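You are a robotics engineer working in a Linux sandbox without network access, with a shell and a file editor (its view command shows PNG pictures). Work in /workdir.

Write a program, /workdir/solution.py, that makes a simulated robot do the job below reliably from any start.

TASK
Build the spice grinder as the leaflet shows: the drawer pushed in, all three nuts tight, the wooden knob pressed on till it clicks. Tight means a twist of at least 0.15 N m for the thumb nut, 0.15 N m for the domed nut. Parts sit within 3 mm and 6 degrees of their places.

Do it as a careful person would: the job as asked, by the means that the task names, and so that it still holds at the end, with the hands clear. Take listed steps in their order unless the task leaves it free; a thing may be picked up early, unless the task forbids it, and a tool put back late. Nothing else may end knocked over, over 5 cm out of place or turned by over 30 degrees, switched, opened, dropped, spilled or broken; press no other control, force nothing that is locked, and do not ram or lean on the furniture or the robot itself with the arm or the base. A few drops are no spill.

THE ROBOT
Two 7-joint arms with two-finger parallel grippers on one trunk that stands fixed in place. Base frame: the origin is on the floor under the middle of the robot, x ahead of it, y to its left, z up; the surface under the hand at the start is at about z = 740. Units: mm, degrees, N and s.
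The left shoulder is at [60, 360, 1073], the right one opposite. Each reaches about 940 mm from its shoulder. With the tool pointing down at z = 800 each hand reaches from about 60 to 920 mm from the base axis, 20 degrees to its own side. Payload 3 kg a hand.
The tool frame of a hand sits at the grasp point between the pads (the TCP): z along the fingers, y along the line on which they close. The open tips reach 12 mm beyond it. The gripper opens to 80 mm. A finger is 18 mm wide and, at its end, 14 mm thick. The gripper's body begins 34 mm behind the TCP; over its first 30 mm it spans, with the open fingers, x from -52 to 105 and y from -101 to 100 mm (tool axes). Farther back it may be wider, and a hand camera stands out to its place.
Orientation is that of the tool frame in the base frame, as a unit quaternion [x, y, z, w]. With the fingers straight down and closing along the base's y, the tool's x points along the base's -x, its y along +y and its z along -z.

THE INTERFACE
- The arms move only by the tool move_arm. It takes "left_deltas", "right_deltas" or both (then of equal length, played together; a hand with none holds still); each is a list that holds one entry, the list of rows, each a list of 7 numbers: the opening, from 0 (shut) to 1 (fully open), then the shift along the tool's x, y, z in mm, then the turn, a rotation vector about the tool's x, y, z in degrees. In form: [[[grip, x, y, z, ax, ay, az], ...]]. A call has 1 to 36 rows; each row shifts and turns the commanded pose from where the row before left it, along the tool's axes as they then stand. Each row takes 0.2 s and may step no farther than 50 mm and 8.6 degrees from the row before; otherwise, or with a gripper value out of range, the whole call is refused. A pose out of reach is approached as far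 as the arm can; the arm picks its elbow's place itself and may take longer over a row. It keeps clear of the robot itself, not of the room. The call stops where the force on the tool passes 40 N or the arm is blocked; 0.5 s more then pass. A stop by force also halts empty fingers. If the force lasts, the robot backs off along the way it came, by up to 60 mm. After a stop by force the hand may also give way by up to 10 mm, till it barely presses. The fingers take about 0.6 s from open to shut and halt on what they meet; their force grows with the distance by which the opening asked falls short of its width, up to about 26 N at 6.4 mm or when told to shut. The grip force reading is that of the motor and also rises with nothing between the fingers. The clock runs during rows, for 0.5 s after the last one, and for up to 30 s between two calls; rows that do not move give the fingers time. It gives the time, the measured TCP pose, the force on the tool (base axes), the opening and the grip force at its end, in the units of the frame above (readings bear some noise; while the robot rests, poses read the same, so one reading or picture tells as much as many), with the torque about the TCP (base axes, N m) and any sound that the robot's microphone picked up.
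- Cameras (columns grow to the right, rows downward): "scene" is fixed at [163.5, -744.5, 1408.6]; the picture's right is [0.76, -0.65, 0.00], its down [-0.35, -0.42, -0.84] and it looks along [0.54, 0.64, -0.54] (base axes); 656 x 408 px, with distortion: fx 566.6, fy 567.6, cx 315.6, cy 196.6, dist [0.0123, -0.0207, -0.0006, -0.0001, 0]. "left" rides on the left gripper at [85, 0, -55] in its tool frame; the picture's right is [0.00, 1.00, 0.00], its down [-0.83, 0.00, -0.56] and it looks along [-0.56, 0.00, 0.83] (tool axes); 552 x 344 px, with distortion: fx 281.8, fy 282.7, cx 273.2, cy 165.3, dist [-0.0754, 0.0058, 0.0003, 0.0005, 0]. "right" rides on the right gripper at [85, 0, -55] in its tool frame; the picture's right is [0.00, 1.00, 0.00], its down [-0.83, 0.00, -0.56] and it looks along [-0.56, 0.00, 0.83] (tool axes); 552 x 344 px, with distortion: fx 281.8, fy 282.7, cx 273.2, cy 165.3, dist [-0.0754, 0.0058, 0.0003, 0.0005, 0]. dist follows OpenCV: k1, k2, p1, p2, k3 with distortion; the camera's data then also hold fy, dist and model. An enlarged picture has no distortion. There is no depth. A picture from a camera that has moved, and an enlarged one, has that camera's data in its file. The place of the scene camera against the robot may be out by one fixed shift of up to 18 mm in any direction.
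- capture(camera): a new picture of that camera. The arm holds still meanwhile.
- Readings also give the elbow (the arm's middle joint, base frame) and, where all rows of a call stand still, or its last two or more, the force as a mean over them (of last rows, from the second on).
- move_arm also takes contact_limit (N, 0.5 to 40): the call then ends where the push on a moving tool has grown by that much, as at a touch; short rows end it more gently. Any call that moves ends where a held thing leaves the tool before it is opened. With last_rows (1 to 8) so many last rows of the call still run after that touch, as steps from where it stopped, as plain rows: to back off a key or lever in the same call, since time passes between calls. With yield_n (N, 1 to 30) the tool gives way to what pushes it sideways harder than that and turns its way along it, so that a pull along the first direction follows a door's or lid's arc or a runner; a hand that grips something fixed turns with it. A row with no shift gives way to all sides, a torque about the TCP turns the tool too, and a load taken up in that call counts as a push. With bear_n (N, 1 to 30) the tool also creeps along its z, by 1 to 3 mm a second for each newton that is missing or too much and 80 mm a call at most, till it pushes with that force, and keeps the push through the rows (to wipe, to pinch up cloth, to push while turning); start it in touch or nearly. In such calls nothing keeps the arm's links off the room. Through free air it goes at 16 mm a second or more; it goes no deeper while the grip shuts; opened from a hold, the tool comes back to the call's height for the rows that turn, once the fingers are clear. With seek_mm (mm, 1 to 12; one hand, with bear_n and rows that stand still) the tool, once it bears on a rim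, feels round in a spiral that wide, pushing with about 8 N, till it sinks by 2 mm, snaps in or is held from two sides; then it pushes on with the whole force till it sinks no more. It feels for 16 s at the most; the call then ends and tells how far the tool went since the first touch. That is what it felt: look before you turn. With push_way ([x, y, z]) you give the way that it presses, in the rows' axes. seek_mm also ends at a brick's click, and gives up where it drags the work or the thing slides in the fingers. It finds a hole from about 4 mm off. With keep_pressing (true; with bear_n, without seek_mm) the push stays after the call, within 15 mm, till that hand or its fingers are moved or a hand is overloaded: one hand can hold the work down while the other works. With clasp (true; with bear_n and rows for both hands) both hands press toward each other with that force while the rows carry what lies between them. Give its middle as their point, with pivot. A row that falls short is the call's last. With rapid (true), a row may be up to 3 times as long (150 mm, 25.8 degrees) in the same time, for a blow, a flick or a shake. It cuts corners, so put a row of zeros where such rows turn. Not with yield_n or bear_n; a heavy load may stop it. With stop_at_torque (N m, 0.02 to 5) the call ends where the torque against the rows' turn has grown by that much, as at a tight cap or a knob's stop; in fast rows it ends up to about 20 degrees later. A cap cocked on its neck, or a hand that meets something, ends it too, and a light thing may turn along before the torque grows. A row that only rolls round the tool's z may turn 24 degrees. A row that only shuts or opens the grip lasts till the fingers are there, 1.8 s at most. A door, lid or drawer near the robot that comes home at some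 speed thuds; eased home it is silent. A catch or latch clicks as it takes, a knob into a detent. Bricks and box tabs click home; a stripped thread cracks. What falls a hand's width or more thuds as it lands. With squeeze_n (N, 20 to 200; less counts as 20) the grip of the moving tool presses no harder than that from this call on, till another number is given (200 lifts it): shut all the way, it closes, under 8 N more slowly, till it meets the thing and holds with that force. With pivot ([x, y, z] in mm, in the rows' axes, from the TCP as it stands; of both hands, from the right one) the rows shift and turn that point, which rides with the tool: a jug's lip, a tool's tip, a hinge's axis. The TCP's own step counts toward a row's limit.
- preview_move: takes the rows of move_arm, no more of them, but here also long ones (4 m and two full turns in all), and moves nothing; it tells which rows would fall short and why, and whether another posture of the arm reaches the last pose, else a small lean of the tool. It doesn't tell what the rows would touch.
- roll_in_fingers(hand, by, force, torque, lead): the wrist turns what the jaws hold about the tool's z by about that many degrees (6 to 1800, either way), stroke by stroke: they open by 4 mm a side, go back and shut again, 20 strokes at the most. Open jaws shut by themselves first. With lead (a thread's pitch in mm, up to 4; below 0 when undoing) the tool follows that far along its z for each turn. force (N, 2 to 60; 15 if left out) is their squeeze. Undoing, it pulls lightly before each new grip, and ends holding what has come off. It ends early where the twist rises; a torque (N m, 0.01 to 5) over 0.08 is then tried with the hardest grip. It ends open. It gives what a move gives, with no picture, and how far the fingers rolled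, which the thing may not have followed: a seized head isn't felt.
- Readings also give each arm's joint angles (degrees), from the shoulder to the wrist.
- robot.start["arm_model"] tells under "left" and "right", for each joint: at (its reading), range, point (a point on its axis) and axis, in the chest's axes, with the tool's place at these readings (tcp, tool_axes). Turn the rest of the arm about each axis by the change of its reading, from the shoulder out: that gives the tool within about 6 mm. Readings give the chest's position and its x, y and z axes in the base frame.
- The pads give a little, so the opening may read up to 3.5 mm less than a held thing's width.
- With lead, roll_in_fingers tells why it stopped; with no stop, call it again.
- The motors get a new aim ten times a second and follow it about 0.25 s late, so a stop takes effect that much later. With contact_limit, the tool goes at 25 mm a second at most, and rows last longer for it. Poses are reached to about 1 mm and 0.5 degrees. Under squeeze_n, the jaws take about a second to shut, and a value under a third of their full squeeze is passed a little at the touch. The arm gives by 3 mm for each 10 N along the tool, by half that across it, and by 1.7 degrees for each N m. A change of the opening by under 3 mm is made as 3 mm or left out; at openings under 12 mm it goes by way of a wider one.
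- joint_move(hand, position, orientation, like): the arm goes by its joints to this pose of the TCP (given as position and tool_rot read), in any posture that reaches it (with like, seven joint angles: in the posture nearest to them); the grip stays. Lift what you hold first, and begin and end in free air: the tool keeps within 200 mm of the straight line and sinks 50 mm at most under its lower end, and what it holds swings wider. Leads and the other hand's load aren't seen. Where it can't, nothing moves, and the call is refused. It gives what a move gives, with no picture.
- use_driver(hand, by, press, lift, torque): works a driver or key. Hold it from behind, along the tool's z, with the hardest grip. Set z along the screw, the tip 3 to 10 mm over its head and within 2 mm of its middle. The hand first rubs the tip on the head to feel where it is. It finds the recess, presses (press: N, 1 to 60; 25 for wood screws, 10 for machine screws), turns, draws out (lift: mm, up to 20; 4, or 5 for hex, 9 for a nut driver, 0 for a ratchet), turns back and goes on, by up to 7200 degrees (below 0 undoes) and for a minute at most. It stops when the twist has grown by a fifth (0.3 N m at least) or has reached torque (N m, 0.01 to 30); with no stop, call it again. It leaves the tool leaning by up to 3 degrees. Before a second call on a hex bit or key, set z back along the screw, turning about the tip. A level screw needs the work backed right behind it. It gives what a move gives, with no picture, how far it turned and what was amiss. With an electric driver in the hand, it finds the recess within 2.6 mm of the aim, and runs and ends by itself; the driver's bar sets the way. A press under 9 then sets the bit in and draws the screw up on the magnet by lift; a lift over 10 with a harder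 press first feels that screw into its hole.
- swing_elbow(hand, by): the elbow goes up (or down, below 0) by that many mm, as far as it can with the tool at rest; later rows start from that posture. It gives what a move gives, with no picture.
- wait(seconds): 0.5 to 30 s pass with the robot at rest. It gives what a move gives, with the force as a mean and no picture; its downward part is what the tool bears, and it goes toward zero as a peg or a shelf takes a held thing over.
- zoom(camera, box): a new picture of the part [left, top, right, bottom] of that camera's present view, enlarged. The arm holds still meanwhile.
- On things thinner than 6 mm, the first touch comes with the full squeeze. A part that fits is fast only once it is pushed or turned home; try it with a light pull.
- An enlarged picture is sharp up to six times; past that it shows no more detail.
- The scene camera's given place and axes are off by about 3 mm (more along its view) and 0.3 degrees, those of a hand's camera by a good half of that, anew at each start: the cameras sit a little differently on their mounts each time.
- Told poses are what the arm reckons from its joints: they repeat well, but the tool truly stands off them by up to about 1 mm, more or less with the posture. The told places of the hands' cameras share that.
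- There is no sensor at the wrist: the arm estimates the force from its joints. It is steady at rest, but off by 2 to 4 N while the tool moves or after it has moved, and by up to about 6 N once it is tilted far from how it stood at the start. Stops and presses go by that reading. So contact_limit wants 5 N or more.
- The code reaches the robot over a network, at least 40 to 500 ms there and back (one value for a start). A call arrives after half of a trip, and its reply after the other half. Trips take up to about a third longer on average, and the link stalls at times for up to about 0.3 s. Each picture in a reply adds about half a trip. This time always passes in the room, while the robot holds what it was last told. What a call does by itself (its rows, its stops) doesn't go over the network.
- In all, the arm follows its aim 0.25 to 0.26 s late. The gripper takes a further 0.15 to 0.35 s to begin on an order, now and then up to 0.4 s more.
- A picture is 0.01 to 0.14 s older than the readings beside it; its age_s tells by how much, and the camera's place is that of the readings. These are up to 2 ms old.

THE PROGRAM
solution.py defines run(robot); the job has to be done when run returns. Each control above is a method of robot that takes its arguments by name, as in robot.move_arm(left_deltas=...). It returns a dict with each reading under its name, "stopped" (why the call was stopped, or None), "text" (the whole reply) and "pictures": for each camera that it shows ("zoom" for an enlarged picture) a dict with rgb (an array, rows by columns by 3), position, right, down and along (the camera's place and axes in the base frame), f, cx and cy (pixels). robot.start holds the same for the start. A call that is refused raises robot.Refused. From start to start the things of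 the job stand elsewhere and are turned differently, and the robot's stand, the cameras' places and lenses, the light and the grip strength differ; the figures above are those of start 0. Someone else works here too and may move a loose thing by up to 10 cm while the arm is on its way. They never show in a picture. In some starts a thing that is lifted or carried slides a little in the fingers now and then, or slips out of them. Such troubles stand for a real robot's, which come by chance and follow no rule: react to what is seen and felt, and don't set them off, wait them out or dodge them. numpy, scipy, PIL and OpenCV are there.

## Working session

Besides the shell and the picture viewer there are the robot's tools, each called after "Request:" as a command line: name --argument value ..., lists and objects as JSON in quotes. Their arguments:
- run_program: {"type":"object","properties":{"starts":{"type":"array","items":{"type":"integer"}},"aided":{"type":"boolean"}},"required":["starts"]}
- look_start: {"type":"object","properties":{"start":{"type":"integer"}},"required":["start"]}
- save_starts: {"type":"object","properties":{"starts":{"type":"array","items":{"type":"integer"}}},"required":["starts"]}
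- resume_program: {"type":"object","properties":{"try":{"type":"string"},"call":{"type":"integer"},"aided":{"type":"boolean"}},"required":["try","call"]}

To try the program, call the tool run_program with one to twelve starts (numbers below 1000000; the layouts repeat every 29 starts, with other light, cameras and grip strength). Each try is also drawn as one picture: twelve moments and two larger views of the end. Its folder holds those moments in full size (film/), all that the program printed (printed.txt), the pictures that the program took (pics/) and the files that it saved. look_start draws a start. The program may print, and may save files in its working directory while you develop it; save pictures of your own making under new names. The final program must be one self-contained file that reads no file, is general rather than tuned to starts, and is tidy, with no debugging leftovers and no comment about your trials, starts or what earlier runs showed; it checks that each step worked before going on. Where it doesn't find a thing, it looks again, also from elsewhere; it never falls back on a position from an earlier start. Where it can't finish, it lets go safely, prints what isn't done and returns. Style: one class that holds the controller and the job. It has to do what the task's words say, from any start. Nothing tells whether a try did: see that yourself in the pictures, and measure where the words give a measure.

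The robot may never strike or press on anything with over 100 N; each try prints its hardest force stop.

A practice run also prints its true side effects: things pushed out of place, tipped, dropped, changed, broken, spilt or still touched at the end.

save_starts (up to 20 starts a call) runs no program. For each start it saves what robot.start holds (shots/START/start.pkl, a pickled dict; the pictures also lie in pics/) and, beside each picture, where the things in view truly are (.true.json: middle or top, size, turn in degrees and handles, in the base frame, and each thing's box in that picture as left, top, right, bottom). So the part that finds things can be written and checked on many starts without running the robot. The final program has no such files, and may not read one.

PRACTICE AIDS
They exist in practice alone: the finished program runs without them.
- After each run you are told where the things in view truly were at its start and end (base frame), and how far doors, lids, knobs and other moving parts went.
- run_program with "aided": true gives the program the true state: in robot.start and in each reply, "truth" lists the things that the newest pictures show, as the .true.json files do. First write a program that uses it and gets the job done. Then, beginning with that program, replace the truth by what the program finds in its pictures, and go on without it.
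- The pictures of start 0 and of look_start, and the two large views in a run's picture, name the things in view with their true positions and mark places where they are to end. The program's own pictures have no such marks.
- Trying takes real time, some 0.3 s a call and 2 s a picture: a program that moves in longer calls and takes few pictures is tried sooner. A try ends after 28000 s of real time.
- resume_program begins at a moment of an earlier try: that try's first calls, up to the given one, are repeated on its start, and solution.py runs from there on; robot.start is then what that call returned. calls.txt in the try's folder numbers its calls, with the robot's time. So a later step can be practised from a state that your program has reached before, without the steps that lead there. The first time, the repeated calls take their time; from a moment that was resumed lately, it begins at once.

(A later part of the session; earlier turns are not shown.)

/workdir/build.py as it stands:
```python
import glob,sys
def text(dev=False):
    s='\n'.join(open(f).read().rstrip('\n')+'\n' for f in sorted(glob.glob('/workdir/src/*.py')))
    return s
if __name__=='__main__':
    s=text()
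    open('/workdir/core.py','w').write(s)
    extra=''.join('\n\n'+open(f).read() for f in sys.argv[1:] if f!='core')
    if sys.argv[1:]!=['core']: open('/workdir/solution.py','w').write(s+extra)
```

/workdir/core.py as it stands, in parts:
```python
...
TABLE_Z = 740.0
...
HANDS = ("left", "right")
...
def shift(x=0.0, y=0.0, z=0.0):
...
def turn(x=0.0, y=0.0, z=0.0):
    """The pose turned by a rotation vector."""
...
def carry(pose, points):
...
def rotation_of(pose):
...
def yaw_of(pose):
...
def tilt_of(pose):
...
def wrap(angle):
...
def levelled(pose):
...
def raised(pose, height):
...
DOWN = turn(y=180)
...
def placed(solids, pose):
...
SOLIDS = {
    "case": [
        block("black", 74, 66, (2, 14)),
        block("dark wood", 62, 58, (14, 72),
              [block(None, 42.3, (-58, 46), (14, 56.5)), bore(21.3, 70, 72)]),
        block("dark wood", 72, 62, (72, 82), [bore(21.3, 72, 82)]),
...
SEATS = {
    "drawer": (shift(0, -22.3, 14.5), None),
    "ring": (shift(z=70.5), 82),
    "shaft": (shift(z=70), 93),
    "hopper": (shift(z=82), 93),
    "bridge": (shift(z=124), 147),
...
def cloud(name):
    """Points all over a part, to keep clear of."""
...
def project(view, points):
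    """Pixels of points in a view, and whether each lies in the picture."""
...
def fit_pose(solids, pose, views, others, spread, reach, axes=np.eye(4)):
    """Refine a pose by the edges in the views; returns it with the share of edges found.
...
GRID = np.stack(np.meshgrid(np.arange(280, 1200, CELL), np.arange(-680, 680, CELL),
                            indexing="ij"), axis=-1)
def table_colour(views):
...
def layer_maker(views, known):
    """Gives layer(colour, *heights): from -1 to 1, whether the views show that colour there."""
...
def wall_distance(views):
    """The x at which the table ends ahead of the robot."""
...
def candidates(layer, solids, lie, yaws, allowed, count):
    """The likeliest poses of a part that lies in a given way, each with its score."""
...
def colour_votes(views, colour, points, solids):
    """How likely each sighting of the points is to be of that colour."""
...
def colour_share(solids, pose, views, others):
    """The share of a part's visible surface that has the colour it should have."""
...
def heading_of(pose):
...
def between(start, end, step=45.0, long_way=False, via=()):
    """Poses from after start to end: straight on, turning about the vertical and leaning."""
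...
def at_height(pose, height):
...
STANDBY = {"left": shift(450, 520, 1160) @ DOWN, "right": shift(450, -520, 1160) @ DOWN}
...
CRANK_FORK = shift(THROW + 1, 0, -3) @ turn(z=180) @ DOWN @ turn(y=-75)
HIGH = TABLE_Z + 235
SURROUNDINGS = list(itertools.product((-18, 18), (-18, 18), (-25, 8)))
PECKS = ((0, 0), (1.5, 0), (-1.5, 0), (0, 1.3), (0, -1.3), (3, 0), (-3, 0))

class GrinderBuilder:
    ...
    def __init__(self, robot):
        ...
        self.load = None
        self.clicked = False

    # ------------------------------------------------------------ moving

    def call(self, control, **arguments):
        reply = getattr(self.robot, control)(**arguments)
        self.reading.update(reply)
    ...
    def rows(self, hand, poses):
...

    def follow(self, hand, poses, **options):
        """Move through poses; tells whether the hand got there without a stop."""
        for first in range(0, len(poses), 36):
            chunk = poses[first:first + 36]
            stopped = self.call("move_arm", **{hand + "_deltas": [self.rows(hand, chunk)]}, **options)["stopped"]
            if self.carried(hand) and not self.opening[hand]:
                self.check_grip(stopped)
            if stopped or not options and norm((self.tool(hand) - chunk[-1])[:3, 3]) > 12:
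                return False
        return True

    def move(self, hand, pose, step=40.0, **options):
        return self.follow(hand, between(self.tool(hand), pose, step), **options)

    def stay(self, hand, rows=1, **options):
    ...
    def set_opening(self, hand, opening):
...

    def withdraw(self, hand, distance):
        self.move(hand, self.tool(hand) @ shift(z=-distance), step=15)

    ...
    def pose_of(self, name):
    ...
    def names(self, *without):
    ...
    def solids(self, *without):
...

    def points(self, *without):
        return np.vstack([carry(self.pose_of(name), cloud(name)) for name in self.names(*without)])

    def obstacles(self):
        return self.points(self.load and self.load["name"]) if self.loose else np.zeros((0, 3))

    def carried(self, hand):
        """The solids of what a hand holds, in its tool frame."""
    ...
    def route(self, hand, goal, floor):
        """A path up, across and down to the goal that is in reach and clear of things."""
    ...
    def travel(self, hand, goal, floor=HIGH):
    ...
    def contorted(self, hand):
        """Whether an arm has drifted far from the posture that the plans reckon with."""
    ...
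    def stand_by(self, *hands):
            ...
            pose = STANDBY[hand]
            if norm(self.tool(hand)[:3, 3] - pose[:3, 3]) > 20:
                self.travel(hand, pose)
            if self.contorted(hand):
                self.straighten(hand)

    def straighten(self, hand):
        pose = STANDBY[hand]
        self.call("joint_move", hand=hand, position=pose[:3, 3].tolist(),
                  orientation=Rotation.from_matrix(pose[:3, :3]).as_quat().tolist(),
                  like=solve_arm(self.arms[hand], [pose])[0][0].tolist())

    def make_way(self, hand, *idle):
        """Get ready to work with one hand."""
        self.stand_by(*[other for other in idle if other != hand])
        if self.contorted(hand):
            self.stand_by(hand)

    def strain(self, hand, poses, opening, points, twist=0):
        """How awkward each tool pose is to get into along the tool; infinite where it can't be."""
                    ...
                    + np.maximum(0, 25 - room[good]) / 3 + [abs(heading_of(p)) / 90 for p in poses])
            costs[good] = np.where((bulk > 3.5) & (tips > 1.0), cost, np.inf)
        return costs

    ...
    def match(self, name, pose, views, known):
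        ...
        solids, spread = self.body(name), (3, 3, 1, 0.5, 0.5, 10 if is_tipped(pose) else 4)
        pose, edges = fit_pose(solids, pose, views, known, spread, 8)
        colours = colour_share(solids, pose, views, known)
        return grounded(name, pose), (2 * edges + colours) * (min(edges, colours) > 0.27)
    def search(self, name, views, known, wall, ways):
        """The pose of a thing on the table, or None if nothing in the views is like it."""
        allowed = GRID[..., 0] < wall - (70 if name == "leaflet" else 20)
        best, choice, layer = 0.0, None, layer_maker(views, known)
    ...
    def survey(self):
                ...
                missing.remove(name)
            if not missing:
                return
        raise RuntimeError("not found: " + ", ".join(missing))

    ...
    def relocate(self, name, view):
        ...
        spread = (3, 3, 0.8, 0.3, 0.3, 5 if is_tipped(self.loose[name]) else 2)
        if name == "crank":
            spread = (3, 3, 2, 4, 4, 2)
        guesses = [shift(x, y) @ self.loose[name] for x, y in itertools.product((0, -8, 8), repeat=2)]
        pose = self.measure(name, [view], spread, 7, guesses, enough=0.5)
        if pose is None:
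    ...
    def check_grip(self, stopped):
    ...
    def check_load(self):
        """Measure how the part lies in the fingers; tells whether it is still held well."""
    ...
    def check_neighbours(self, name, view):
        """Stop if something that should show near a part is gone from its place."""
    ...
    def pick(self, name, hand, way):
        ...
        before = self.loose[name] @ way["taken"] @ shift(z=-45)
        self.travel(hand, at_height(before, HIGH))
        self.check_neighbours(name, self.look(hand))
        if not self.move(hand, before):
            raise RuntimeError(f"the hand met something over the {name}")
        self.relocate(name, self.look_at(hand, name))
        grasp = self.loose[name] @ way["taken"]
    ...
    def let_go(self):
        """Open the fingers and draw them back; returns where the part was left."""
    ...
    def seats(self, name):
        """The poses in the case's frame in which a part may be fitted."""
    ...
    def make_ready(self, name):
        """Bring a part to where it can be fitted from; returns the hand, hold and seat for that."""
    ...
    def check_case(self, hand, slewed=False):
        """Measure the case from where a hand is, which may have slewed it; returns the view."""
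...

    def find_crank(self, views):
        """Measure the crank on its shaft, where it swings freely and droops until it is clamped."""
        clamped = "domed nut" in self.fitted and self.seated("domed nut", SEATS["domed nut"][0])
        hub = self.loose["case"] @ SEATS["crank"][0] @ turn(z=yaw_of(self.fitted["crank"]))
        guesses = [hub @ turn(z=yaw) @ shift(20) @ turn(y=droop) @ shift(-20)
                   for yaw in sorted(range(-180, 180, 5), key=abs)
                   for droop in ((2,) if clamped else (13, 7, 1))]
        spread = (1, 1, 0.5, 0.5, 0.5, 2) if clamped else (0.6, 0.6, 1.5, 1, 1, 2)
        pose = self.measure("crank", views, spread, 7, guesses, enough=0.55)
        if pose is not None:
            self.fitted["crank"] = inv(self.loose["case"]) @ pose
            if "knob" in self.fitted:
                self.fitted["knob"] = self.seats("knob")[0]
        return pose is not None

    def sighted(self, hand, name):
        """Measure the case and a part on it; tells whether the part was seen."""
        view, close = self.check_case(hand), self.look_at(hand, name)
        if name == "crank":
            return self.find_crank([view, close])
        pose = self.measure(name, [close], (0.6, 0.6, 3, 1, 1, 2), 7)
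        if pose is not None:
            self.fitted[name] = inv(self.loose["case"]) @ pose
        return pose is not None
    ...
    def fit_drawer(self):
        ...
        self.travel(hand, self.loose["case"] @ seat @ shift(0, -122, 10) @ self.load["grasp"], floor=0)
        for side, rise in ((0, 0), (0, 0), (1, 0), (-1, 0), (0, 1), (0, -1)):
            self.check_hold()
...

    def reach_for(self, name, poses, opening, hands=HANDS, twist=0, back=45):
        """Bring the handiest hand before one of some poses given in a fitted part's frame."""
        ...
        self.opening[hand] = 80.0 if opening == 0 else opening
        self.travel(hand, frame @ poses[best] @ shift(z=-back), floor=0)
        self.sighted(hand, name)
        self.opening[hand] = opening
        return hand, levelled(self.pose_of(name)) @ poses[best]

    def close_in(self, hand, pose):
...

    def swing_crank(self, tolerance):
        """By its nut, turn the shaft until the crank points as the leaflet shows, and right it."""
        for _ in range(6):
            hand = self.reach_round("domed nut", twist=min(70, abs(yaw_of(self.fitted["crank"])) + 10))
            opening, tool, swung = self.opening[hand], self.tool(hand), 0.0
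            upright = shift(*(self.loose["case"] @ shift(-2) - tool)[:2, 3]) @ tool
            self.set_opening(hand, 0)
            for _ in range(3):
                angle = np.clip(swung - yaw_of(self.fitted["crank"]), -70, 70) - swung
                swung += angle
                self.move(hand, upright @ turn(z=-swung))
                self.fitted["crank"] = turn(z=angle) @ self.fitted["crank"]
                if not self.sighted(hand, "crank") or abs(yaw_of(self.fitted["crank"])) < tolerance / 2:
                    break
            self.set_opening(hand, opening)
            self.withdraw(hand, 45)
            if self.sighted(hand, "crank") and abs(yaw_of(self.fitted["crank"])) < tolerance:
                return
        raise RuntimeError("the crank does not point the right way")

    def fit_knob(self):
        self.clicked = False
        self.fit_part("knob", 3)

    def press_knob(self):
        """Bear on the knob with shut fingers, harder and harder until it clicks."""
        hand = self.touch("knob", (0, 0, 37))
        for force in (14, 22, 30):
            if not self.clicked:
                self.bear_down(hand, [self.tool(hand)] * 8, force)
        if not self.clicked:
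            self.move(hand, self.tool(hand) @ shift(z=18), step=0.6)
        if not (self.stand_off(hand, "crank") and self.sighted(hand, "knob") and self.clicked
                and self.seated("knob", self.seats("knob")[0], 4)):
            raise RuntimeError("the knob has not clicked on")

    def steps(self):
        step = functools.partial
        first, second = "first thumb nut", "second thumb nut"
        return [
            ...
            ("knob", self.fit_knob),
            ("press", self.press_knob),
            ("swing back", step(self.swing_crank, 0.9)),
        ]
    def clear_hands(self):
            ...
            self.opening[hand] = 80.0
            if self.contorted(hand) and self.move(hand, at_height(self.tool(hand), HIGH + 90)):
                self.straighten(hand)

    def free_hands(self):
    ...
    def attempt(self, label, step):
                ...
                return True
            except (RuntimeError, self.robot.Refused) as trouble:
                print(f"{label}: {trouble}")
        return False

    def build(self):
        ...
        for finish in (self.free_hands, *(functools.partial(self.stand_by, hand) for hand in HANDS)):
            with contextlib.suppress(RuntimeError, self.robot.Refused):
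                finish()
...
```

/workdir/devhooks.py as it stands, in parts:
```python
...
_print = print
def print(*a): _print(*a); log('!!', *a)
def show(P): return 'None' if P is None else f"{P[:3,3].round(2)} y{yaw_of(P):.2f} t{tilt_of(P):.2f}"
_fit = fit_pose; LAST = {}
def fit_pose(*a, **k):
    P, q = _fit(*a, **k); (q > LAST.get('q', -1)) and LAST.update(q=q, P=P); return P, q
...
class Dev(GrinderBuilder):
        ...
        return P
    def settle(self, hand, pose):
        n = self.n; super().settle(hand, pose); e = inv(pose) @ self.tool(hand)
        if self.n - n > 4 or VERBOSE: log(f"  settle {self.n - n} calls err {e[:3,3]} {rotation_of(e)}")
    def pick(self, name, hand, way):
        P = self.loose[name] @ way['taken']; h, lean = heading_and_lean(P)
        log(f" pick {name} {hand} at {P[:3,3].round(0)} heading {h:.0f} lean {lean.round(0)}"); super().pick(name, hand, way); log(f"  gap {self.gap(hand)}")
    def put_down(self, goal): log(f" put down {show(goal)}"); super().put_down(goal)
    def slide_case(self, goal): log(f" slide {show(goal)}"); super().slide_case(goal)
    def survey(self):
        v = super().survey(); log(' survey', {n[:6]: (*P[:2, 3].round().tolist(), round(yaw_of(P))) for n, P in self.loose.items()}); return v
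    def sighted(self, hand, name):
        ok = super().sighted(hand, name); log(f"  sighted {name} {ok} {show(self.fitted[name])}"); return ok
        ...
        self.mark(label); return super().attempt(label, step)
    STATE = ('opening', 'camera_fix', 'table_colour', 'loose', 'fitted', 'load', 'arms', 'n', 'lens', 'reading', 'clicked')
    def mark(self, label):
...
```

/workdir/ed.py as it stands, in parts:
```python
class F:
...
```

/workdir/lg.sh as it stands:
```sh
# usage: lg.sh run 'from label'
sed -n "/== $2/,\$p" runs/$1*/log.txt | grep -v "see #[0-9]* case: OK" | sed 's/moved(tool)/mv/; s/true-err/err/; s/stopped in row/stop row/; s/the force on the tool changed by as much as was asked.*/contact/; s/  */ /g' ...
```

```bash
cd /workdir; cat > t31.py <<'E'
from t27b import *
r=sys.argv[1]; s=int(r.split('start')[1]); T=truth(s)
b=offline(r,13,s); V=[lv(r,f[-8:-4]) for f in sorted(glob.glob(f'runs/{r}/v00*.pkl'))[:8]]
for v in V: v.update(camera=v['tool']@b.camera_fix[v['hand']],table=b.table_colour[v['hand']])
print(wall_distance(V)); print('crank',show(b.loose['crank']),show(T['crank']))
known=b.solids('collar','bushing','first thumb nut','second thumb nut','domed nut','shaft')
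layer=layer_maker(V,known)
for score,g in candidates(layer,SOLIDS['collar'],np.eye(4),[0],GRID[...,0]<1100,5):
    P,e=fit_pose(SOLIDS['collar'],g,V,known,(3,3,1,.5,.5,4),8); print(round(score,2),show(P),round(e,2),round(colour_share(SOLIDS['collar'],P,V,known),2))
print(show(T['collar']))
imgs=[]
for v in V:
    px,ok=project(v,T['collar'][:3,3][None])
    if ok[0]:
        img=draw(v,placed(SOLIDS['crank'],b.loose['crank']),[],3); u,w=(px[0]*3).astype(int); imgs.append(img[max(0,w-150):w+150,max(0,u-200):u+200])
sheet(imgs[:3])
E
cat > t27b.py <<'E'
from dv import *
from vv import lv
import re,collections
class B(GrinderBuilder):
    def __init__(s,v):
        s.v=v; s.load=dict(v['load']) if v['load'] else None; s.fitted=dict(v['fitted']); s.loose={n:P for n,P in v['poses'].items() if n not in s.fitted}
    def tool(s,h): return s.v['tool']
    def look_at(s,*a): return s.v
    def gap(s,h): return s.load['width']
E
python t31.py 039_start0
```

```text
1100.0
crank [ 529.91 -140.11  740.  ] yaw 7.14 tilt 0.00 [ 528.84 -138.55  753.33] yaw 7.00 tilt 10.00
0.51 [ 815.43 -136.68  740.08] yaw 0.00 tilt 0.03 0.27 0.45
0.4 [ 526.55 -116.38  740.67] yaw 0.00 tilt 0.01 0.51 0.44
0.33 [1059.4  -136.13  740.19] yaw -0.00 tilt 0.05 0.35 0.92
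0.32 [418.7  -60.3  740.11] yaw 0.00 tilt 0.06 0.29 0.06
0.32 [1014.87 -117.81  739.51] yaw -0.00 tilt 0.01 0.31 0.55
[ 528. -116.  740.] yaw 111.00 tilt 0.00
```

View /workdir/m1.png

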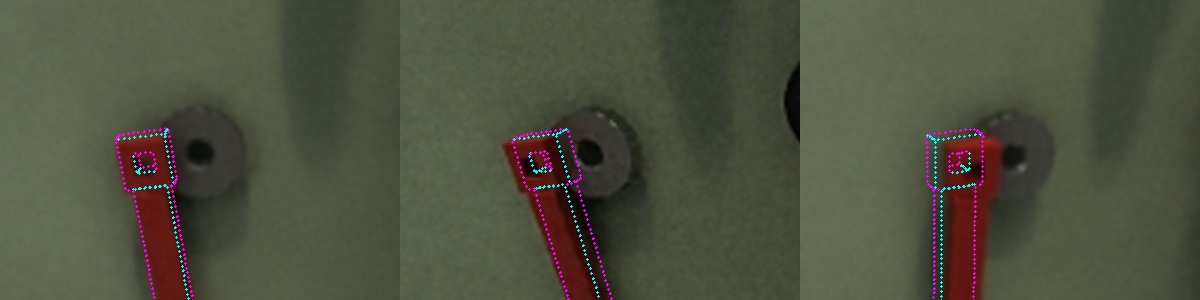

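```bash
cd /workdir; grep "^!!\|^==" runs/039_start11/log.txt | grep -v RECOV | tail -22 | cut -c1-100; sh lg.sh 039_start11 "knob" 170 | grep -v "survey\|RECOVER" | tail -22
```

```text
== first thumb nut (call 218, 375 s, real 361)
== run down (call 242, 420 s, real 386)
== second thumb nut (call 254, 556 s, real 466)
== tighten second (call 297, 631 s, real 502)
== tighten first (call 324, 821 s, real 622)
== bushing (call 352, 885 s, real 666)
== collar (call 375, 917 s, real 682)
== crank (call 401, 959 s, real 701)
== domed nut (call 425, 1011 s, real 751)
== tighten domed (call 444, 1039 s, real 770)
!! tighten domed: there is no free path for the left hand
!! tighten domed: row 1 steps farther than a row can; nothing moved
== swing (call 648, 1652 s, real 1529)
== knob (call 691, 1710 s, real 1584)
!! knob: the knob slipped out of the fingers
!! knob: the knob slipped out of the fingers
!! knob: the crank is not seen
!! knob: the crank is not seen
!! knob: the crank is not seen
!! knob: the crank is not seen
!! knob: the crank is not seen
!! knob: the crank is not seen
!! knob: the crank is not seen
 put down [519.95 0. 740. ] y0.00 t0.00
 see #889 knob: OK q0.58 c0.74 [518.51 -0.04 758.72] y0.23 t0.16 mv [-0.05 -0.04 -0.04] [ 0.05 -0.15 -0. ] err [0.55 0.92 0.22] yaw -79.0 tilt 0
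 #891 2043s r {'contact_limit': 6} p[520.4, -0.7, 768.7] F[-0.3, 0.9, 2.7] gap 28.5 stop row 5 (right hand): contact
 pick knob right at [519. -2. 769.] heading -0 lean [0. 0. 0.]
 see #911 knob: OK q0.65 c0.79 [519.85 -0.31 740.37] y-0.35 t0.01 mv [-0.6 1.23 -0.36] [-0. -0.01 0. ] err [-0.15 0.69 0.87] yaw -79.0 tilt 0
 #913 2077s r {'contact_limit': 10} p[520.1, -0.7, 769.0] F[0.1, -0.4, 2.2] gap 45.6 
 gap 28.5
 see #919 knob: OK q0.79 c0.71 [632.8 9.68 922.79] y4.24 t0.35 mv [0.04 0.28 0.01] [-0.34 0.21 0. ] err [-0.16 -0.43 0.29] yaw -75.0 tilt 0
 see #920 crank: FAIL q0.56 c0.00 [706.85 59.48 890.27] y-93.63 t1.77 mv [ 0.31 -0.44 0.14] [ 0.52 0.02 -52.29] err [ 32. -20.78 -1.58] yaw -146.0 tilt 0
!! knob: the crank is not seen
 put down [519.95 0. 740. ] y0.00 t0.00
 see #923 knob: OK q0.58 c0.74 [518.86 0.38 758.81] y-0.12 t0.01 mv [-0.1 -0.03 -0.02] [ 0.01 -0.2 -0. ] err [-0.13 0.38 0.31] yaw -79.0 tilt 0
 #927 2096s r {'contact_limit': 6} p[519.5, 0.6, 768.8] F[1.8, 0.0, 2.7] gap 28.5 stop row 5 (right hand): contact
 pick knob right at [519. -0. 769.] heading 0 lean [-0. -0. -0.]
 see #947 knob: OK q0.65 c0.79 [519.17 0.9 740.21] y0.45 t0.00 mv [-0.33 1.22 -0.21] [ 0. -0. 0.] err [ 0.17 -0.1 0.71] yaw -79.0 tilt 0
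 #949 2130s r {'contact_limit': 10} p[518.9, 0.3, 769.6] F[0.7, -1.1, 1.2] gap 45.6 
 gap 28.5
 see #957 knob: OK q0.79 c0.70 [633.68 9.46 922.37] y3.90 t0.54 mv [-0.62 -0.06 0.53] [ 0.31 0.09 -0. ] err [0.67 0.64 0.87] yaw -75.0 tilt 1
 see #958 crank: FAIL q0.61 c0.00 [706.96 59. 890.66] y-93.65 t1.86 mv [ 0.81 -1.26 -0.26] [ 0.37 -0.17 -52.16] err [ 32.09 -21.29 -1.27] yaw -146.0 tilt 0
!! knob: the crank is not seen
AUDIT drawe [-0.6, 1.2, -1.0] t0 y0; ring [0.0, 0.0, -0.5] t0; shaft [-0.8, 0.5, -0.5] t0; hoppe [0.5, 0.8, 0.0] t0; bridg [0.0, 0.0, 0.0] t0; bushi [-0.8, 0.5, 0.5] t0; 
```

```bash
cd /workdir; cat > p1.py <<'E'
from ed import F
f=F('60')
f.cut('    def follow(self','    def move(self','''    def follow(self, hand, poses, **options):
        """Move through poses; tells whether the hand got there without a stop."""
        while poses:
            poses = between(self.tool(hand), poses[0], 48)[:-1] + poses
            chunk, poses = poses[:36], poses[36:]
            reply = self.call("move_arm", **{hand + "_deltas": [self.rows(hand, chunk)]}, **options)
            if self.carried(hand) and not self.opening[hand]:
                self.check_grip(reply["stopped"])
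            allowed = 4 if "out of reach" in reply["text"] else np.inf if options else 12
            if reply["stopped"] or norm((self.tool(hand) - chunk[-1])[:3, 3]) > allowed:
                return False
        return True

''')
f.cut('    def settle(self','    def withdraw(self','''    def settle(self, hand, pose):
        """Repeat a short move until the measured pose is the one asked for."""
        for _ in range(4):
            error = inv(self.tool(hand)) @ pose
            if max(norm(error[:2, 3]), abs(error[2, 3]) / 2, norm(rotation_of(error))) < 0.55:
                break
            if not self.move(hand, pose):
                raise RuntimeError(f"the {hand} hand does not get where it should")

''')
f.rep('''    def points(self, *without):
        return np.vstack([carry(self.pose_of(name), cloud(name)) for name in self.names(*without)])
''','''    def points(self, *without):
        """Points to keep clear of. No hand gets under the fitted crank, as hands come from above."""
        points = [carry(self.pose_of(name), cloud(name)) for name in self.names(*without)]
        if "crank" in self.fitted and "crank" not in without:
            points.append(carry(self.pose_of("crank"), UNDER_CRANK))
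        return np.vstack(points)
''')
f.rep('''HIGH = TABLE_Z + 235
''','''UNDER_CRANK = list(itertools.product((66, 77, 88, 99), (-8, 8), range(-135, 0, 12)))
HIGH = TABLE_Z + 235
''')
f.rep('''        self.clicked = False

    # ---''','''        self.clicked = False
        self.flats = 0.0
        self.approach = None
        self.mishaps = []

    # ---''')
f.rep('''            if norm(self.tool(hand)[:3, 3] - pose[:3, 3]) > 20:
                self.travel(hand, pose)
            if self.contorted(hand):
                self.straighten(hand)

    def straighten(self, hand):
        pose = STANDBY[hand]
''','''            if norm(self.tool(hand)[:3, 3] - pose[:3, 3]) > 20:
                self.travel(hand, pose)
            if self.contorted(hand):
                self.straighten(hand)

    def escape(self, hand):
        """Bring back a hand that has no ordinary way left: up and in, then by its joints."""
        for inward in (0, 40, 80):
            tool = self.tool(hand)
            if tool[2, 3] < HIGH + 60:
                home = (self.arms[hand]["point"][0] - tool[:3, 3]) * (1, 1, 0)
                self.move(hand, shift(*inward * home / norm(home)) @ at_height(tool, HIGH + 90), step=20)
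        if self.tool(hand)[2, 3] > HIGH + 30:
            self.straighten(hand)

    def straighten(self, hand):
        pose = STANDBY[hand]
''')
f.rep('''            costs[good] = np.where((bulk > 3.5) & (tips > 1.0), cost, np.inf)
''','''            for failed in [pose for owner, pose in self.mishaps if owner == hand]:
                apart = norm((poses - failed)[:, :3] @ ((50, 0), (0, 0), (0, -50), (1, 1)), axis=(1, 2))
                cost += np.maximum(0, 15 - apart / 3)
            costs[good] = np.where((bulk > 3.5) & (tips > 1.0), cost, np.inf)
''')
f.rep('''allowed = GRID[..., 0] < wall - (70 if name == "leaflet" else 20)''','''allowed = GRID[..., 0] < (wall - 70 if name == "leaflet" else min(wall - 20, FARTHEST))''')
f.rep('''HIGH = TABLE_Z + 235
''','''HIGH = TABLE_Z + 235
FARTHEST = 980
''')
f.rep('''        pose, edges = fit_pose(solids, pose, views, known, spread, 8)
''','''        if name == "crank":
            spread = (3, 3, 3, 3, 3, 4)
        pose, edges = fit_pose(solids, pose, views, known, spread, 8)
''')
f.rep('''            if not missing:
                return
''','''            if not missing:
                return self.find_crank(views) if "crank" in self.fitted else True
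''')
f=F('70')
f.rep('''        self.travel(hand, at_height(before, HIGH))
        self.check_neighbours(name, self.look(hand))
        if not self.move(hand, before):
            raise RuntimeError(f"the hand met something over the {name}")
''','''        self.approach = hand, self.loose[name] @ way["taken"]
        self.travel(hand, at_height(before, HIGH))
        self.check_neighbours(name, self.look(hand))
        self.travel(hand, before, floor=0)
''')
f.cut('    def find_crank(self','    def sighted(self','''    def find_crank(self, views):
        """Measure the crank on its shaft, where it swings freely and droops until it is clamped."""
        clamped = "domed nut" in self.fitted and self.seated("domed nut", SEATS["domed nut"][0])
        hub = self.loose["case"] @ SEATS["crank"][0] @ turn(z=yaw_of(self.fitted["crank"]))
        droops = [shift(20) @ turn(y=angle) @ shift(-20) for angle in ((2.5, 0) if clamped else (13, 7, 1))]
        arm, others = list(itertools.product(range(25, 97, 3), (-5, 0, 5), (8,))), self.solids("crank")

        def redness(yaw):
            votes = colour_votes(views, "red", carry(hub @ turn(z=yaw) @ droops[0], arm), others)
            return (votes - 0.4).sum() - abs(yaw) / 10

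        from_above = views[0]["tool"][2, 2] < -0.8
        likeliest = max(range(-180, 180, 3), key=redness) if from_above else 0
        guesses = [hub @ turn(z=likeliest + yaw) @ droop for yaw in (0, -4, 4) for droop in droops]
        spread = (1, 1, 0.7, 0.8, 0.8, 2) if clamped else (0.6, 0.6, 1.5, 1, 1, 2)
        pose = self.measure("crank", views, spread, 7, guesses, enough=0.7)
        if pose is not None:
            self.fitted["crank"] = inv(self.loose["case"]) @ pose
            if "knob" in self.fitted:
                self.fitted["knob"] = self.seats("knob")[0]
        return pose is not None

''')
f.cut('''        for side, rise in ((0, 0), (0, 0), (1, 0)''','    def reach_for(self','''        for side, rise in itertools.product((1, -1), (1.2, 2.4, 0.2)):
            self.check_hold()
            goal = self.loose["case"] @ raised(seat, rise)
            self.insert_drawer(goal, side)
            if (inv(goal) @ self.pose_of("drawer"))[1, 3] > -47:
                self.let_go()
                self.fitted["drawer"] = inv(self.loose["case"]) @ self.loose.pop("drawer")
                return
            self.move(hand, goal @ shift(y=-114) @ self.load["grasp"], step=5)
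        raise RuntimeError("the drawer does not go in")

    def insert_drawer(self, goal, side):
        """Put one back corner into the opening, lean it on the wall, and swing the other one in."""
        hand, grasp, corner = self.load["hand"], self.load["grasp"], shift(41.5 * side, 62)
        stops = [goal @ shift(x * side, y, z) @ corner @ turn(z=yaw * side) @ inv(corner) @ grasp
                 for x, y, z, yaw in DRAWER_ENTRY]
        self.settle(hand, stops[0])
        path = [pose for a, b in zip(stops, stops[1:]) for pose in between(a, b, 2)]
        if self.follow(hand, path, contact_limit=12):
            self.move(hand, goal @ shift(y=-39) @ grasp, step=4, contact_limit=12, yield_n=3)

''')
f.rep('''        self.travel(hand, frame @ poses[best] @ shift(z=-back), floor=0)
        self.sighted(hand, name)
        self.opening[hand] = opening
        return hand, levelled(self.pose_of(name)) @ poses[best]
''','''        self.approach = hand, frame @ poses[best]
        self.travel(hand, frame @ poses[best] @ shift(z=-back), floor=0)
        self.sighted(hand, name)
        pose = levelled(self.pose_of(name)) @ poses[best]
        if norm((pose - frame @ poses[best])[:3, 3]) > 20:
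            raise RuntimeError(f"the {name} is not where it was")
        self.opening[hand] = opening
        return hand, pose
''')
f.cut('    def swing_crank(self','    def fit_knob(self','''    def swing_crank(self, tolerance):
        """By its nut, turn the shaft until the crank points as the leaflet shows.

        The jaws line the nut up with its flats, so later grips keep to those of the first.
        """
        for _ in range(7):
            poses = [shift(z=26) @ turn(z=self.flats + a) @ DOWN for a in range(0, 360, 30)]
            hand, grasp = self.reach_for("crank", poses, 37, twist=min(70, abs(yaw_of(self.fitted["crank"]))))
            angle = np.clip(-yaw_of(self.fitted["crank"]), -70, 70)
            if abs(angle) < tolerance:
                return
            self.close_in(hand, grasp)
            self.set_opening(hand, 0)
            self.move(hand, self.tool(hand) @ turn(z=-angle))
            self.set_opening(hand, 37)
            self.withdraw(hand, 45)
            self.fitted["crank"] = turn(z=angle) @ self.fitted["crank"]
            if not self.sighted(hand, "crank"):
                raise RuntimeError("the crank is not seen")
            self.flats = heading_of(inv(self.pose_of("crank")) @ self.tool(hand))
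        if abs(yaw_of(self.fitted["crank"])) > tolerance + 1:
            raise RuntimeError("the crank does not point the right way")

''')
f.cut('    def fit_knob(self','    def steps(self','''    def fit_knob(self):
        """Set the knob on its pin, and bear on it with shut fingers until it clicks."""
        if "knob" not in self.fitted:
            self.clicked = False
            self.fit_part("knob", 3)
        hand = self.touch("knob", (0, 0, 37))
        for force in (14, 22, 30):
            if not self.clicked:
                self.bear_down(hand, [self.tool(hand)] * 8, force)
        if not self.clicked:
            self.move(hand, self.tool(hand) @ shift(z=18), step=0.6)
        self.stand_off(hand, "crank")
        seen = self.sighted(hand, "knob")
        if not (seen or self.clicked):
            self.loose["knob"] = self.loose["case"] @ self.fitted.pop("knob")
        if not (seen and self.clicked and self.seated("knob", self.seats("knob")[0], 4)):
            raise RuntimeError("the knob has not clicked on")

''')
f.rep('''            ("press", self.press_knob),
''','')
f.rep('step(self.swing_crank, 0.9)','step(self.swing_crank, 1)')
f.rep('''            if self.contorted(hand) and self.move(hand, at_height(self.tool(hand), HIGH + 90)):
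                self.straighten(hand)
''','''            try:
                self.route(hand, STANDBY[hand], HIGH)
                stranded = self.contorted(hand)
            except RuntimeError:
                stranded = True
            if stranded:
                self.escape(hand)
''')
f.rep('''            except (RuntimeError, self.robot.Refused) as trouble:
                print(f"{label}: {trouble}")
''','''            except Exception as trouble:
                print(f"{label}: {trouble}")
                self.mishaps += [self.approach] if self.approach else []
                self.approach = None
''')
f.rep('contextlib.suppress(RuntimeError, self.robot.Refused)','contextlib.suppress(Exception)')
F('60').rep('''PECKS =''','''# The way of the drawer's leading corner into the case: shifts from its seat, and the drawer's turn.
DRAWER_ENTRY = ((-3, -110, 2, 5), (-3, -102, 2, 5), (-3, -100, 0, 5), (-3, -94, 0, 5),
                (1.6, -94, 0, 5), (1.6, -94, 0, 2.5), (1.6, -94, 0, 0), (0.5, -86, 0, 0))
PECKS =''')
d=F('devhooks.py')
d.rep("'reading', 'clicked')","'reading', 'clicked', 'flats', 'mishaps')")
d.rep("def print(*a): _print(*a); log('!!', *a)","""def print(*a):
    _print(*a); log('!!', *a)
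    import sys
    if sys.exc_info()[0] not in (None, RuntimeError): log(traceback.format_exc()[-900:])""")
E
python p1.py; cat > t32.py <<'E'
# replay all crank sightings
from t27b import *
for f in sorted(glob.glob(f'runs/{sys.argv[1]}*/log.txt')):
    r=f.split('/')[1]; out=[]; L=open(f).read(); L=L[L.find('== crank'):] if '== crank' in L else ''
    ns=sorted(int(x[-8:-4]) for x in glob.glob(f'runs/{r}/v*.pkl'))
    for n,q in re.findall(r'see #(\d+) crank: \w+ q([\d.]+)',L)[:int(sys.argv[2])]:
        v=lv(r,n)
        if 'crank' not in v['fitted'] or 'crank' not in v['truth']: continue
        k=ns.index(int(n)); w=lv(r,ns[k-1]) if not v['load'] else lv(r,ns[k-2])
        if norm(w['tool']-v['tool'])>1: continue
        b=B(v); t=v['truth']['crank'][0]; e0=wrap(yaw_of(b.pose_of('crank'))-t['yaw']); t0=time.time(); ok=b.find_crank([w,v]); P=b.pose_of('crank')
        out.append(f"{n}{'' if v['tool'][2,2]<-.8 else 'F'}{'K' if v['load'] else ''}:{e0:.0f}>"+(f"{wrap(yaw_of(P)-t['yaw']):.1f}/{tilt_of(P)-t['tilt']:.0f}" if ok else 'FAIL'))
    print(r,*out,flush=True)
E
OMP_NUM_THREADS=1 timeout 560 python t32.py 039 16
```

```text
039_start0
039_start11 425:-9>-0.7/1 448F:-0>FAIL 590F:176>FAIL 615F:-7>-0.5/-1 664:1>-0.2/-1 667:0>-0.0/-1 670:-0>-0.1/-1 674:-0>0.3/1 687:-1>-0.7/0 691:-0>-0.1/3 775K:0>-0.1/0 813K:0>-0.1/0 848K:0>-0.0/1 886K:0>-0.1/0
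039_start13 390:-10>-0.4/0 418F:0>FAIL 465:1>-1.6/1 468:-1>-1.2/2 471:-2>-0.3/0 475:-2>-1.5/2 484:-1>0.2/3 488:0>0.4/2 522K:1>0.0/0 523K:0>-0.1/-0 530K:0>-0.1/-1 531K:0>-0.3/-1 550:1>0.0/-0 561:-0>-0.5/-1
039_start14 372:-8>-0.0/0 401F:-0>-0.2/-2 451:3>-0.7/1 454:-1>-1.1/1 457:-2>-1.5/2 461:-2>-1.3/1 470:-1>-0.0/0 474:0>0.3/3 506K:0>0.1/1 507K:1>0.1/0 529:-1>0.4/-0 542:0>2.0/1 545:2>2.2/2 548:2>1.7/2
039_start15 423:-8>0.6/-1 449F:-1>0.1/1 495:0>-1.5/1 498:-1>-0.9/1 501:-1>-1.4/0 505:-2>-0.3/1 516:-0>-0.4/2 520:-0>-0.4/3 558K:-0>-0.1/0 593K:-1>-0.2/0 657K:-1>-0.1/0 658K:1>-0.1/0
039_start16 590:-8>-0.7/-5 618F:-1>FAIL 656F:167>FAIL 915F:169>FAIL
039_start17 453:-6>0.4/-0 485F:-6>FAIL 533:1>0.8/1 537:2>0.3/1
039_start18 404:-9>0.1/0 427F:1>0.8/0
039_start4 514:-5>-0.8/2 539F:-1>-0.4/-2 584:2>2.3/2 588:1>0.8/1 628K:1>-0.4/-0 629K:0>0.2/1 651:-2>-0.3/0 662:-2>1.4/2 665:2>0.9/0 669:3>0.7/1 678:1>1.8/2 681:1>1.4/2 685:2>0.1/1 696:-1>1.5/2
039_start5 433:-5>0.5/0 458F:-1>FAIL 490F:180>FAIL 751F:118>FAIL 794:-28>0.1/1 797:4>0.6/1 801:2>0.7/0 841K:2>1.4/2 842K:1>1.2/2 861:1>1.0/1 875:-1>2.4/1 878:3>0.9/-0 881:2>0.3/-1 885:3>0.5/0
```

```bash
cd /workdir; python vv.py 039_start17 484 485 gain=1.3 names=crank w=600
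```

```text
(no output)
```

View /workdir/m1.png

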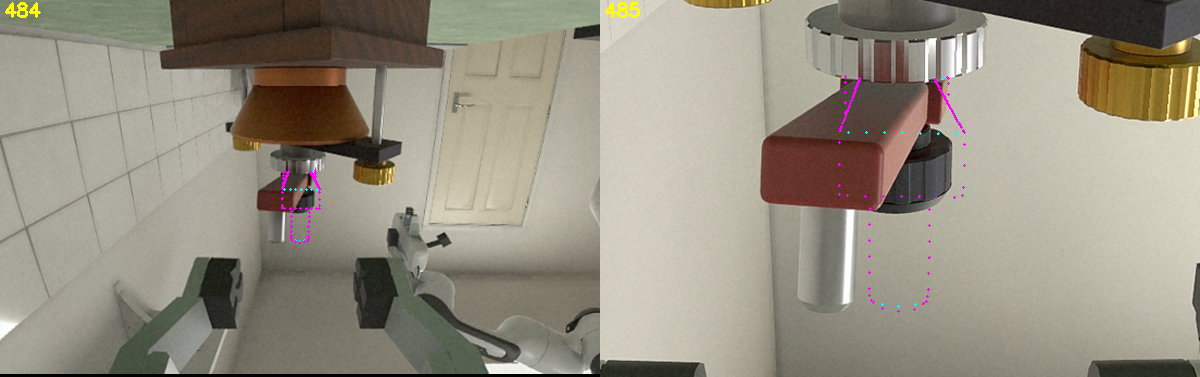

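```bash
cd /workdir; cat > t33.py <<'E'
from t27b import *
for r,n in (('039_start17',485),('039_start11',448),('039_start13',418),('039_start16',618),('039_start5',458)):
    V=[lv(r,n-1),lv(r,n)]; b=B(V[1]); t=V[1]['truth']['crank'][0]; hub=b.loose['case']@SEATS['crank'][0]@turn(z=yaw_of(b.fitted['crank'])); others=b.solids('crank'); out=[]
    for yaw in (0,-4,4,-8,8):
        for d in (13,):
            P,q=fit_pose(SOLIDS['crank'],hub@turn(z=yaw)@shift(20)@turn(y=d)@shift(-20),V,others,(.6,.6,1.5,1,1,2),7)
            out.append(f"{wrap(yaw_of(P)-t['yaw']):.1f}/{tilt_of(P)-t['tilt']:.1f} q{q:.2f} c{colour_share(SOLIDS['crank'],P,V,others):.2f}")
    print(r,t['tilt'],' | '.join(out))
E
python t33.py
```

```text
039_start17 12 -2.4/1.8 q0.44 c0.21 | -8.1/1.7 q0.17 c0.15 | -1.7/1.1 q0.45 c0.16 | -14.4/1.4 q0.12 c0.08 | -0.3/1.1 q0.57 c0.15
039_start11 12 -0.4/0.6 q0.50 c0.14 | -4.3/0.9 q0.24 c0.22 | 3.3/1.1 q0.23 c0.23 | -8.1/1.6 q0.11 c0.18 | 9.4/1.8 q0.10 c0.15
039_start13 12 -0.4/0.1 q0.43 c0.16 | 0.1/0.3 q0.53 c0.14 | 5.0/0.7 q0.21 c0.21 | -6.2/0.6 q0.16 c0.20 | 8.7/1.8 q0.18 c0.16
039_start16 12 0.0/0.7 q0.48 c0.13 | -4.3/0.4 q0.24 c0.20 | 3.8/0.9 q0.21 c0.21 | -7.9/1.6 q0.14 c0.16 | 8.2/1.1 q0.15 c0.15
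039_start5 12 0.2/0.7 q0.41 c0.18 | -4.6/0.9 q0.17 c0.27 | 0.7/1.5 q0.43 c0.18 | -8.7/0.8 q0.10 c0.19 | 8.7/1.2 q0.10 c0.20
```

```bash
cd /workdir; cat > p2.py <<'E'
from ed import F
F('60').rep('edges > least and edges + colours > 0.7 else','edges > least and edges + colours > least + 0.37 else')
f=F('70')
f.rep('''        guesses = [hub @ turn(z=likeliest + yaw) @ droop for yaw in (0, -4, 4) for droop in droops]
''','''        guesses = [hub @ turn(z=likeliest + yaw) @ droop
                   for yaw in ((0, -3, 3) if from_above else (0, -3, 3, -6, 6, -9, 9)) for droop in droops]
''')
f.rep('''spread, 7, guesses, enough=0.7)''','''spread, 7, guesses, least=0.33 if from_above else 0.15)''')
E
python p2.py; cat > e1.py <<'E'
def run(robot):
    b=resumed(robot,'039_start16',29); b.flats=0; b.mishaps=[]
    def tr():
        T=b.call('capture',camera='scene')['truth']; t=[t for t in T if t['name']=='spice grinder case'][0]; return t['centre'][:2],t['yaw']
    (hand, way, _), seat = b.make_ready("drawer"), SEATS["drawer"][0]
    b.make_way(hand, *HANDS)
    b.travel(hand, b.loose["case"] @ seat @ shift(0, 20, 150) @ way["grasp"]); b.check_case(hand)
    b.pick("drawer", hand, way)
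    b.travel(hand, b.loose["case"] @ seat @ shift(0, -122, 10) @ b.load["grasp"], floor=0)
    for side,ex,ez,yaw in ((1,0,0,0),(-1,0,0,0),(1,1.5,0,0),(1,-1.5,0,0),(1,0,-1,0),(1,0,1.5,0),(1,0,0,1),(1,0,0,-1),(-1,1.5,0,0),(-1,-1.5,0,0)):
        b.check_load()
        goal=b.loose['case']@raised(seat,1.2)@shift(ex,0,ez)@shift(y=-38)@turn(z=yaw)@shift(y=38)
        b.insert_drawer(goal,side)
        log('RESULT',side,ex,ez,yaw,show(inv(b.loose['case']@seat)@b.pose_of('drawer')),tr())
        b.move(hand, goal @ shift(y=-114) @ b.load["grasp"], step=5)
E
python build.py devhooks.py e1.py
```

```text
(no output)
```

Request:
resume_program --try "039_start16" --call 29 --aided true

```text
start 16: the program ran to its end; ended at 261 s after 81 calls; force stops 0; side effects: grinder drawer is still touched; picture: runs/040_start16/film.png
truly, at the start (base frame, mm): spice grinder case middle [694.0, 52.0, 813.0], turned 56.0 degrees; grinder drawer middle [604.0, 292.0, 762.0], turned 66.0 degrees; grinding ring middle [857.0, 186.0, 751.0], turned 86.0 degrees; cone shaft middle [723.0, 199.0, 791.0], turned -55.0 degrees; copper hopper middle [616.0, 429.0, 761.0], turned -172.0 degrees; iron bridge middle [808.0, -180.0, 754.0], turned -90.0 degrees; white bushing middle [512.0, 43.0, 747.0], turned 135.0 degrees; notched collar middle [613.0, -289.0, 744.0], turned -127.0 degrees; red crank middle [854.0, -30.0, 752.0], turned 96.0 degrees; thumb nut middle [753.0, -76.0, 747.0], turned 79.0 degrees; thumb nut middle [578.0, -193.0, 747.0], turned -97.0 degrees; domed nut middle [483.0, -43.0, 749.0], turned 109.0 degrees; wooden knob middle [625.0, -94.0, 754.0], turned -137.0 degrees; grinder parts rest middle [780.0, -180.0, 745.0], turned -90.0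 degrees; leaflet middle [1026.0, -300.0, 873.0], turned -95.0 degrees
truly, at the end (base frame, mm): spice grinder case middle [641.0, 75.0, 813.0], turned -163.0 degrees; grinder drawer middle [601.0, 209.0, 775.0], turned -162.0 degrees; grinding ring middle [857.0, 186.0, 751.0], turned 86.0 degrees; cone shaft middle [723.0, 199.0, 791.0], turned -55.0 degrees; copper hopper middle [616.0, 429.0, 761.0], turned -172.0 degrees; iron bridge middle [808.0, -180.0, 754.0], turned -90.0 degrees; white bushing middle [512.0, 43.0, 747.0], turned 135.0 degrees; notched collar middle [613.0, -289.0, 744.0], turned -127.0 degrees; red crank middle [854.0, -30.0, 752.0], turned 96.0 degrees; thumb nut middle [753.0, -76.0, 747.0], turned 79.0 degrees; thumb nut middle [578.0, -193.0, 747.0], turned -97.0 degrees; domed nut middle [483.0, -43.0, 749.0], turned 109.0 degrees; wooden knob middle [625.0, -94.0, 754.0], turned -137.0 degrees
```

```bash
cd /workdir; sh lg.sh 040_start16 "" 150 >/dev/null; grep -v "see #" runs/040_start16/log.txt | sed 's/stopped in row/stop/; s/the force on the tool changed by as much as was asked.*/contact/; s/  */ /g' | cut -c1-190 | tail -32
```

```text
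 pick drawer left at [638. 319. 776.] heading 156 lean [-0. -0. -0.]
 #40 105s l {'contact_limit': 10} p[638.7, 319.0, 776.0] F[0.1, 1.1, -1.2] gap 22.5 
 gap 4.5
 #51 127s l {'contact_limit': 12} p[564.0, 190.4, 790.6] F[-1.8, 3.1, -1.8] gap 4.2 
 #52 128s l {'contact_limit': 12, 'yield_n': 3} p[567.5, 179.7, 791.5] F[-1.1, 1.1, -1.3] gap 4.2 stop 5 (left hand): contact
RESULT 1 0 0 0 [ 0.15 -75.53 2.67] y-0.10 t0.29 ([641.0, 76.0], -162.0)
 #60 140s l {'contact_limit': 12} p[563.4, 202.1, 799.4] F[0.3, 2.0, -2.0] gap 4.2 stop 12 (left hand): contact
RESULT -1 0 0 0 [ -2.01 -103.84 0.68] y-3.89 t0.67 ([641.0, 76.0], -163.0)
 #65 150s l {'contact_limit': 12} p[565.7, 182.4, 800.9] F[-0.4, 2.4, -1.7] gap 4.2 
 #66 153s l {'contact_limit': 12, 'yield_n': 3} p[579.9, 138.0, 801.3] F[2.6, 6.3, -3.0] gap 4.2 
RESULT 1 1.5 0 0 [ 0.84 -39.19 0.95] y0.32 t0.25 ([641.0, 76.0], -163.0)
 #71 165s l {'contact_limit': 12} p[566.2, 185.8, 800.9] F[-1.3, 0.9, -1.8] gap 4.2 stop 23 (left hand): contact
RESULT 1 -1.5 0 0 [ -0.56 -89.14 0.54] y0.48 t0.44 ([641.0, 76.0], -163.0)
 #76 175s l {'contact_limit': 12} p[566.9, 183.0, 800.1] F[-0.7, 1.7, -1.7] gap 4.2 
 #77 179s l {'contact_limit': 12, 'yield_n': 3} p[580.7, 137.2, 801.2] F[-1.1, 4.0, 0.6] gap 4.2 
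RESULT 1 0 -1 0 [ 0.19 -38.72 0.81] y0.48 t0.54 ([641.0, 76.0], -163.0)
 #82 190s l {'contact_limit': 12} p[566.3, 182.6, 802.4] F[-1.4, 1.9, -2.8] gap 4.2 
 #83 194s l {'contact_limit': 12, 'yield_n': 3} p[580.6, 138.1, 802.9] F[0.4, 1.4, -2.8] gap 4.2 
RESULT 1 0 1.5 0 [ 0.03 -39.13 2.88] y-0.26 t0.26 ([641.0, 76.0], -163.0)
 #88 206s l {'contact_limit': 12} p[565.9, 181.2, 800.4] F[0.1, 2.3, -1.9] gap 4.2 
 #89 209s l {'contact_limit': 12, 'yield_n': 3} p[580.5, 137.7, 801.2] F[-1.4, 1.9, -2.2] gap 4.2 
RESULT 1 0 0 1 [ -0.06 -39.37 1.19] y0.78 t0.13 ([641.0, 76.0], -163.0)
 #95 222s l {'contact_limit': 12} p[567.1, 183.1, 801.8] F[-0.5, 1.8, -2.9] gap 4.2 
 #96 225s l {'contact_limit': 12, 'yield_n': 3} p[580.7, 138.5, 801.0] F[-0.3, 2.4, -1.0] gap 4.2 
RESULT 1 0 0 -1 [ 0.04 -39. 0.9 ] y-0.89 t0.24 ([641.0, 76.0], -163.0)
 #101 237s l {'contact_limit': 12} p[565.6, 182.1, 801.1] F[1.5, 1.4, -0.9] gap 4.2 
 #102 240s l {'contact_limit': 12, 'yield_n': 3} p[580.0, 138.2, 801.2] F[3.3, 7.1, -1.6] gap 4.2 
RESULT -1 1.5 0 0 [ 0.38 -39.54 1.44] y-0.04 t0.03 ([641.0, 75.0], -163.0)
 #107 252s l {'contact_limit': 12} p[567.9, 182.8, 801.7] F[-1.1, 1.6, -2.3] gap 4.2 
 #108 256s l {'contact_limit': 12, 'yield_n': 3} p[581.7, 137.4, 801.1] F[-4.2, 2.4, -0.9] gap 4.2 
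RESULT -1 -1.5 0 0 [ -0.66 -38.06 0.99] y0.06 t0.59 ([641.0, 75.0], -163.0)
```

```bash
cd /workdir; cp -r src src_v3; export OMP_NUM_THREADS=1; python build.py devhooks.py; timeout 500 python dry.py 17 2>&1 | tail -5 | cut -c1-300
```

```text
17 FAIL push: the drawer is not where it was 29s 35 collar:r[0, -10]>[460, 40] case:l>[700, 20]@-150
```

```bash
cd /workdir; cat dry.py
```

```text
# dry run of the planning on true layouts, with a perfect kinematic robot
from dv import *
import traceback
class R:
    class Refused(Exception): pass
class Dry(GrinderBuilder):
    def __init__(s,start,T):
        r=R(); r.start=pickle.load(open(f'/workdir/shots/{start%20}/start.pkl','rb')); super().__init__(r); s.T=T; s.notes=[]; s.want=None; s.calls=0
        s.reading['text']='click'
    clicked=property(lambda s:True,lambda s,v:None)
    def call(s,control,**kw):
        s.calls+=1
        if control=='move_arm':
            for h in HANDS:
                if h+'_deltas' in kw:
                    P=s.tool(h)
                    assert 1<=len(kw[h+'_deltas'][0])<=36
                    for g,*d in kw[h+'_deltas'][0]:
                        assert norm(d[:3])<=50 and (norm(d[3:])<=8.6 or norm(d[3:5])<1e-6 and abs(d[5])<24) and 0<=g<=1,(g,d)
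                        P=P@shift(*d[:3])@turn(*d[3:])
                    s.reading[h+'_position']=P[:3,3]; s.reading[h+'_tool_rot']=Rotation.from_matrix(P[:3,:3]).as_quat()
                    s.reading[h+'_finger_gap']=g*80 or (s.want if s.want and h==s.hand else 15)
            return dict(stopped=None,text='click')
        return {'stopped':None if kw['by']==1800 and 0 else 'twist','fingers rolled':10,'text':''}
    def look(s,*a): return None
    def measure(s,name,*a,**k):
        if name in s.fitted and name=="bridge": return s.loose["case"]@SEATS[name][0]
        if name in s.fitted and name=='drawer': return s.loose['case']@SEATS[name][0]
        return s.pose_of(name)
    def check_neighbours(s,*a): pass
    def inspect(s,*a): return True
    def contorted(s,*a): return False
    def unwind(s,*a): pass
    def survey(s): s.loose.update({n:P for n,P in s.T.items()})
    def pick(s,name,hand,way):
        s.want,s.hand=way['width'],hand; h,lean=heading_and_lean(s.loose[name]@way['taken'])
        s.notes.append(f"{name.replace('thumb ','')}:{hand[0]}"+(f"{lean[:2].round().astype(int).tolist()}" if norm(lean)>2 and name!='hopper' else '')); super().pick(name,hand,way)
    def put_down(s,goal): s.notes[-1]+=f">{goal[:2,3].round().astype(int).tolist()}"+(f"@{yaw_of(goal):.0f}" if not is_round(s.load['name']) else f"t{tilt_of(goal):.0f}"*bool(is_tipped(goal))); super().put_down(goal)
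    def slide_case(s,goal): s.notes[-1]+=f">{goal[:2,3].round().astype(int).tolist()}@{yaw_of(goal):.0f}"; super().slide_case(goal)
    def wring(s,*a): return True
    def tighten_domed_nut(s): s.want=None; super().tighten_domed_nut()
def dry(st,T):
    b=Dry(st,T); t=time.time(); res='OK'
    for label,step in b.steps():
        try: step()
        except RuntimeError as e: res=f'FAIL {label}: {e}'; break
    print(st,res,f'{time.time()-t:.0f}s',b.calls,' '.join(n for n in b.notes if '>' in n or VERB),flush=True); return b
VERB=False
if __name__=='__main__':
    for st in map(int,sys.argv[1:]): dry(st,truth(st))
```

```bash
cd /workdir; export OMP_NUM_THREADS=1; python - <<'E'
from ed import F
F('/workdir/dry.py').rep("if name in s.fitted and name=='drawer': return","if name in s.fitted and name=='drawer' and s.fitted[name][1,3]>-35: return").rep("    def inspect(s","    def find_crank(s,*a):\n        if 'knob' in s.fitted: s.fitted['knob']=s.seats('knob')[0]\n        return True\n    def inspect(s")
E
timeout 500 python dry.py 17 0 2>&1 | tail -5 | cut -c1-300
```

```text
17 OK 40s 275 collar:r[0, -10]>[460, 40] case:l>[700, 20]@-150 second nut:r>[440, 140] crank:l[-5, 40]>[709, 291]@-45 knob:r>[425, -131]t80 knob:r[0, -20]>[440, -120]
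0 OK 15s 269 domed nut:l[0, -10]>[440, -160] case:l>[680, 20]@-150 crank:r[0, 10]>[496, -260]@0 collar:r>[520, -100] knob:r[0, -20]>[440, -40]
```

```bash
cd /workdir; python build.py devhooks.py
```

```text
(no output)
```

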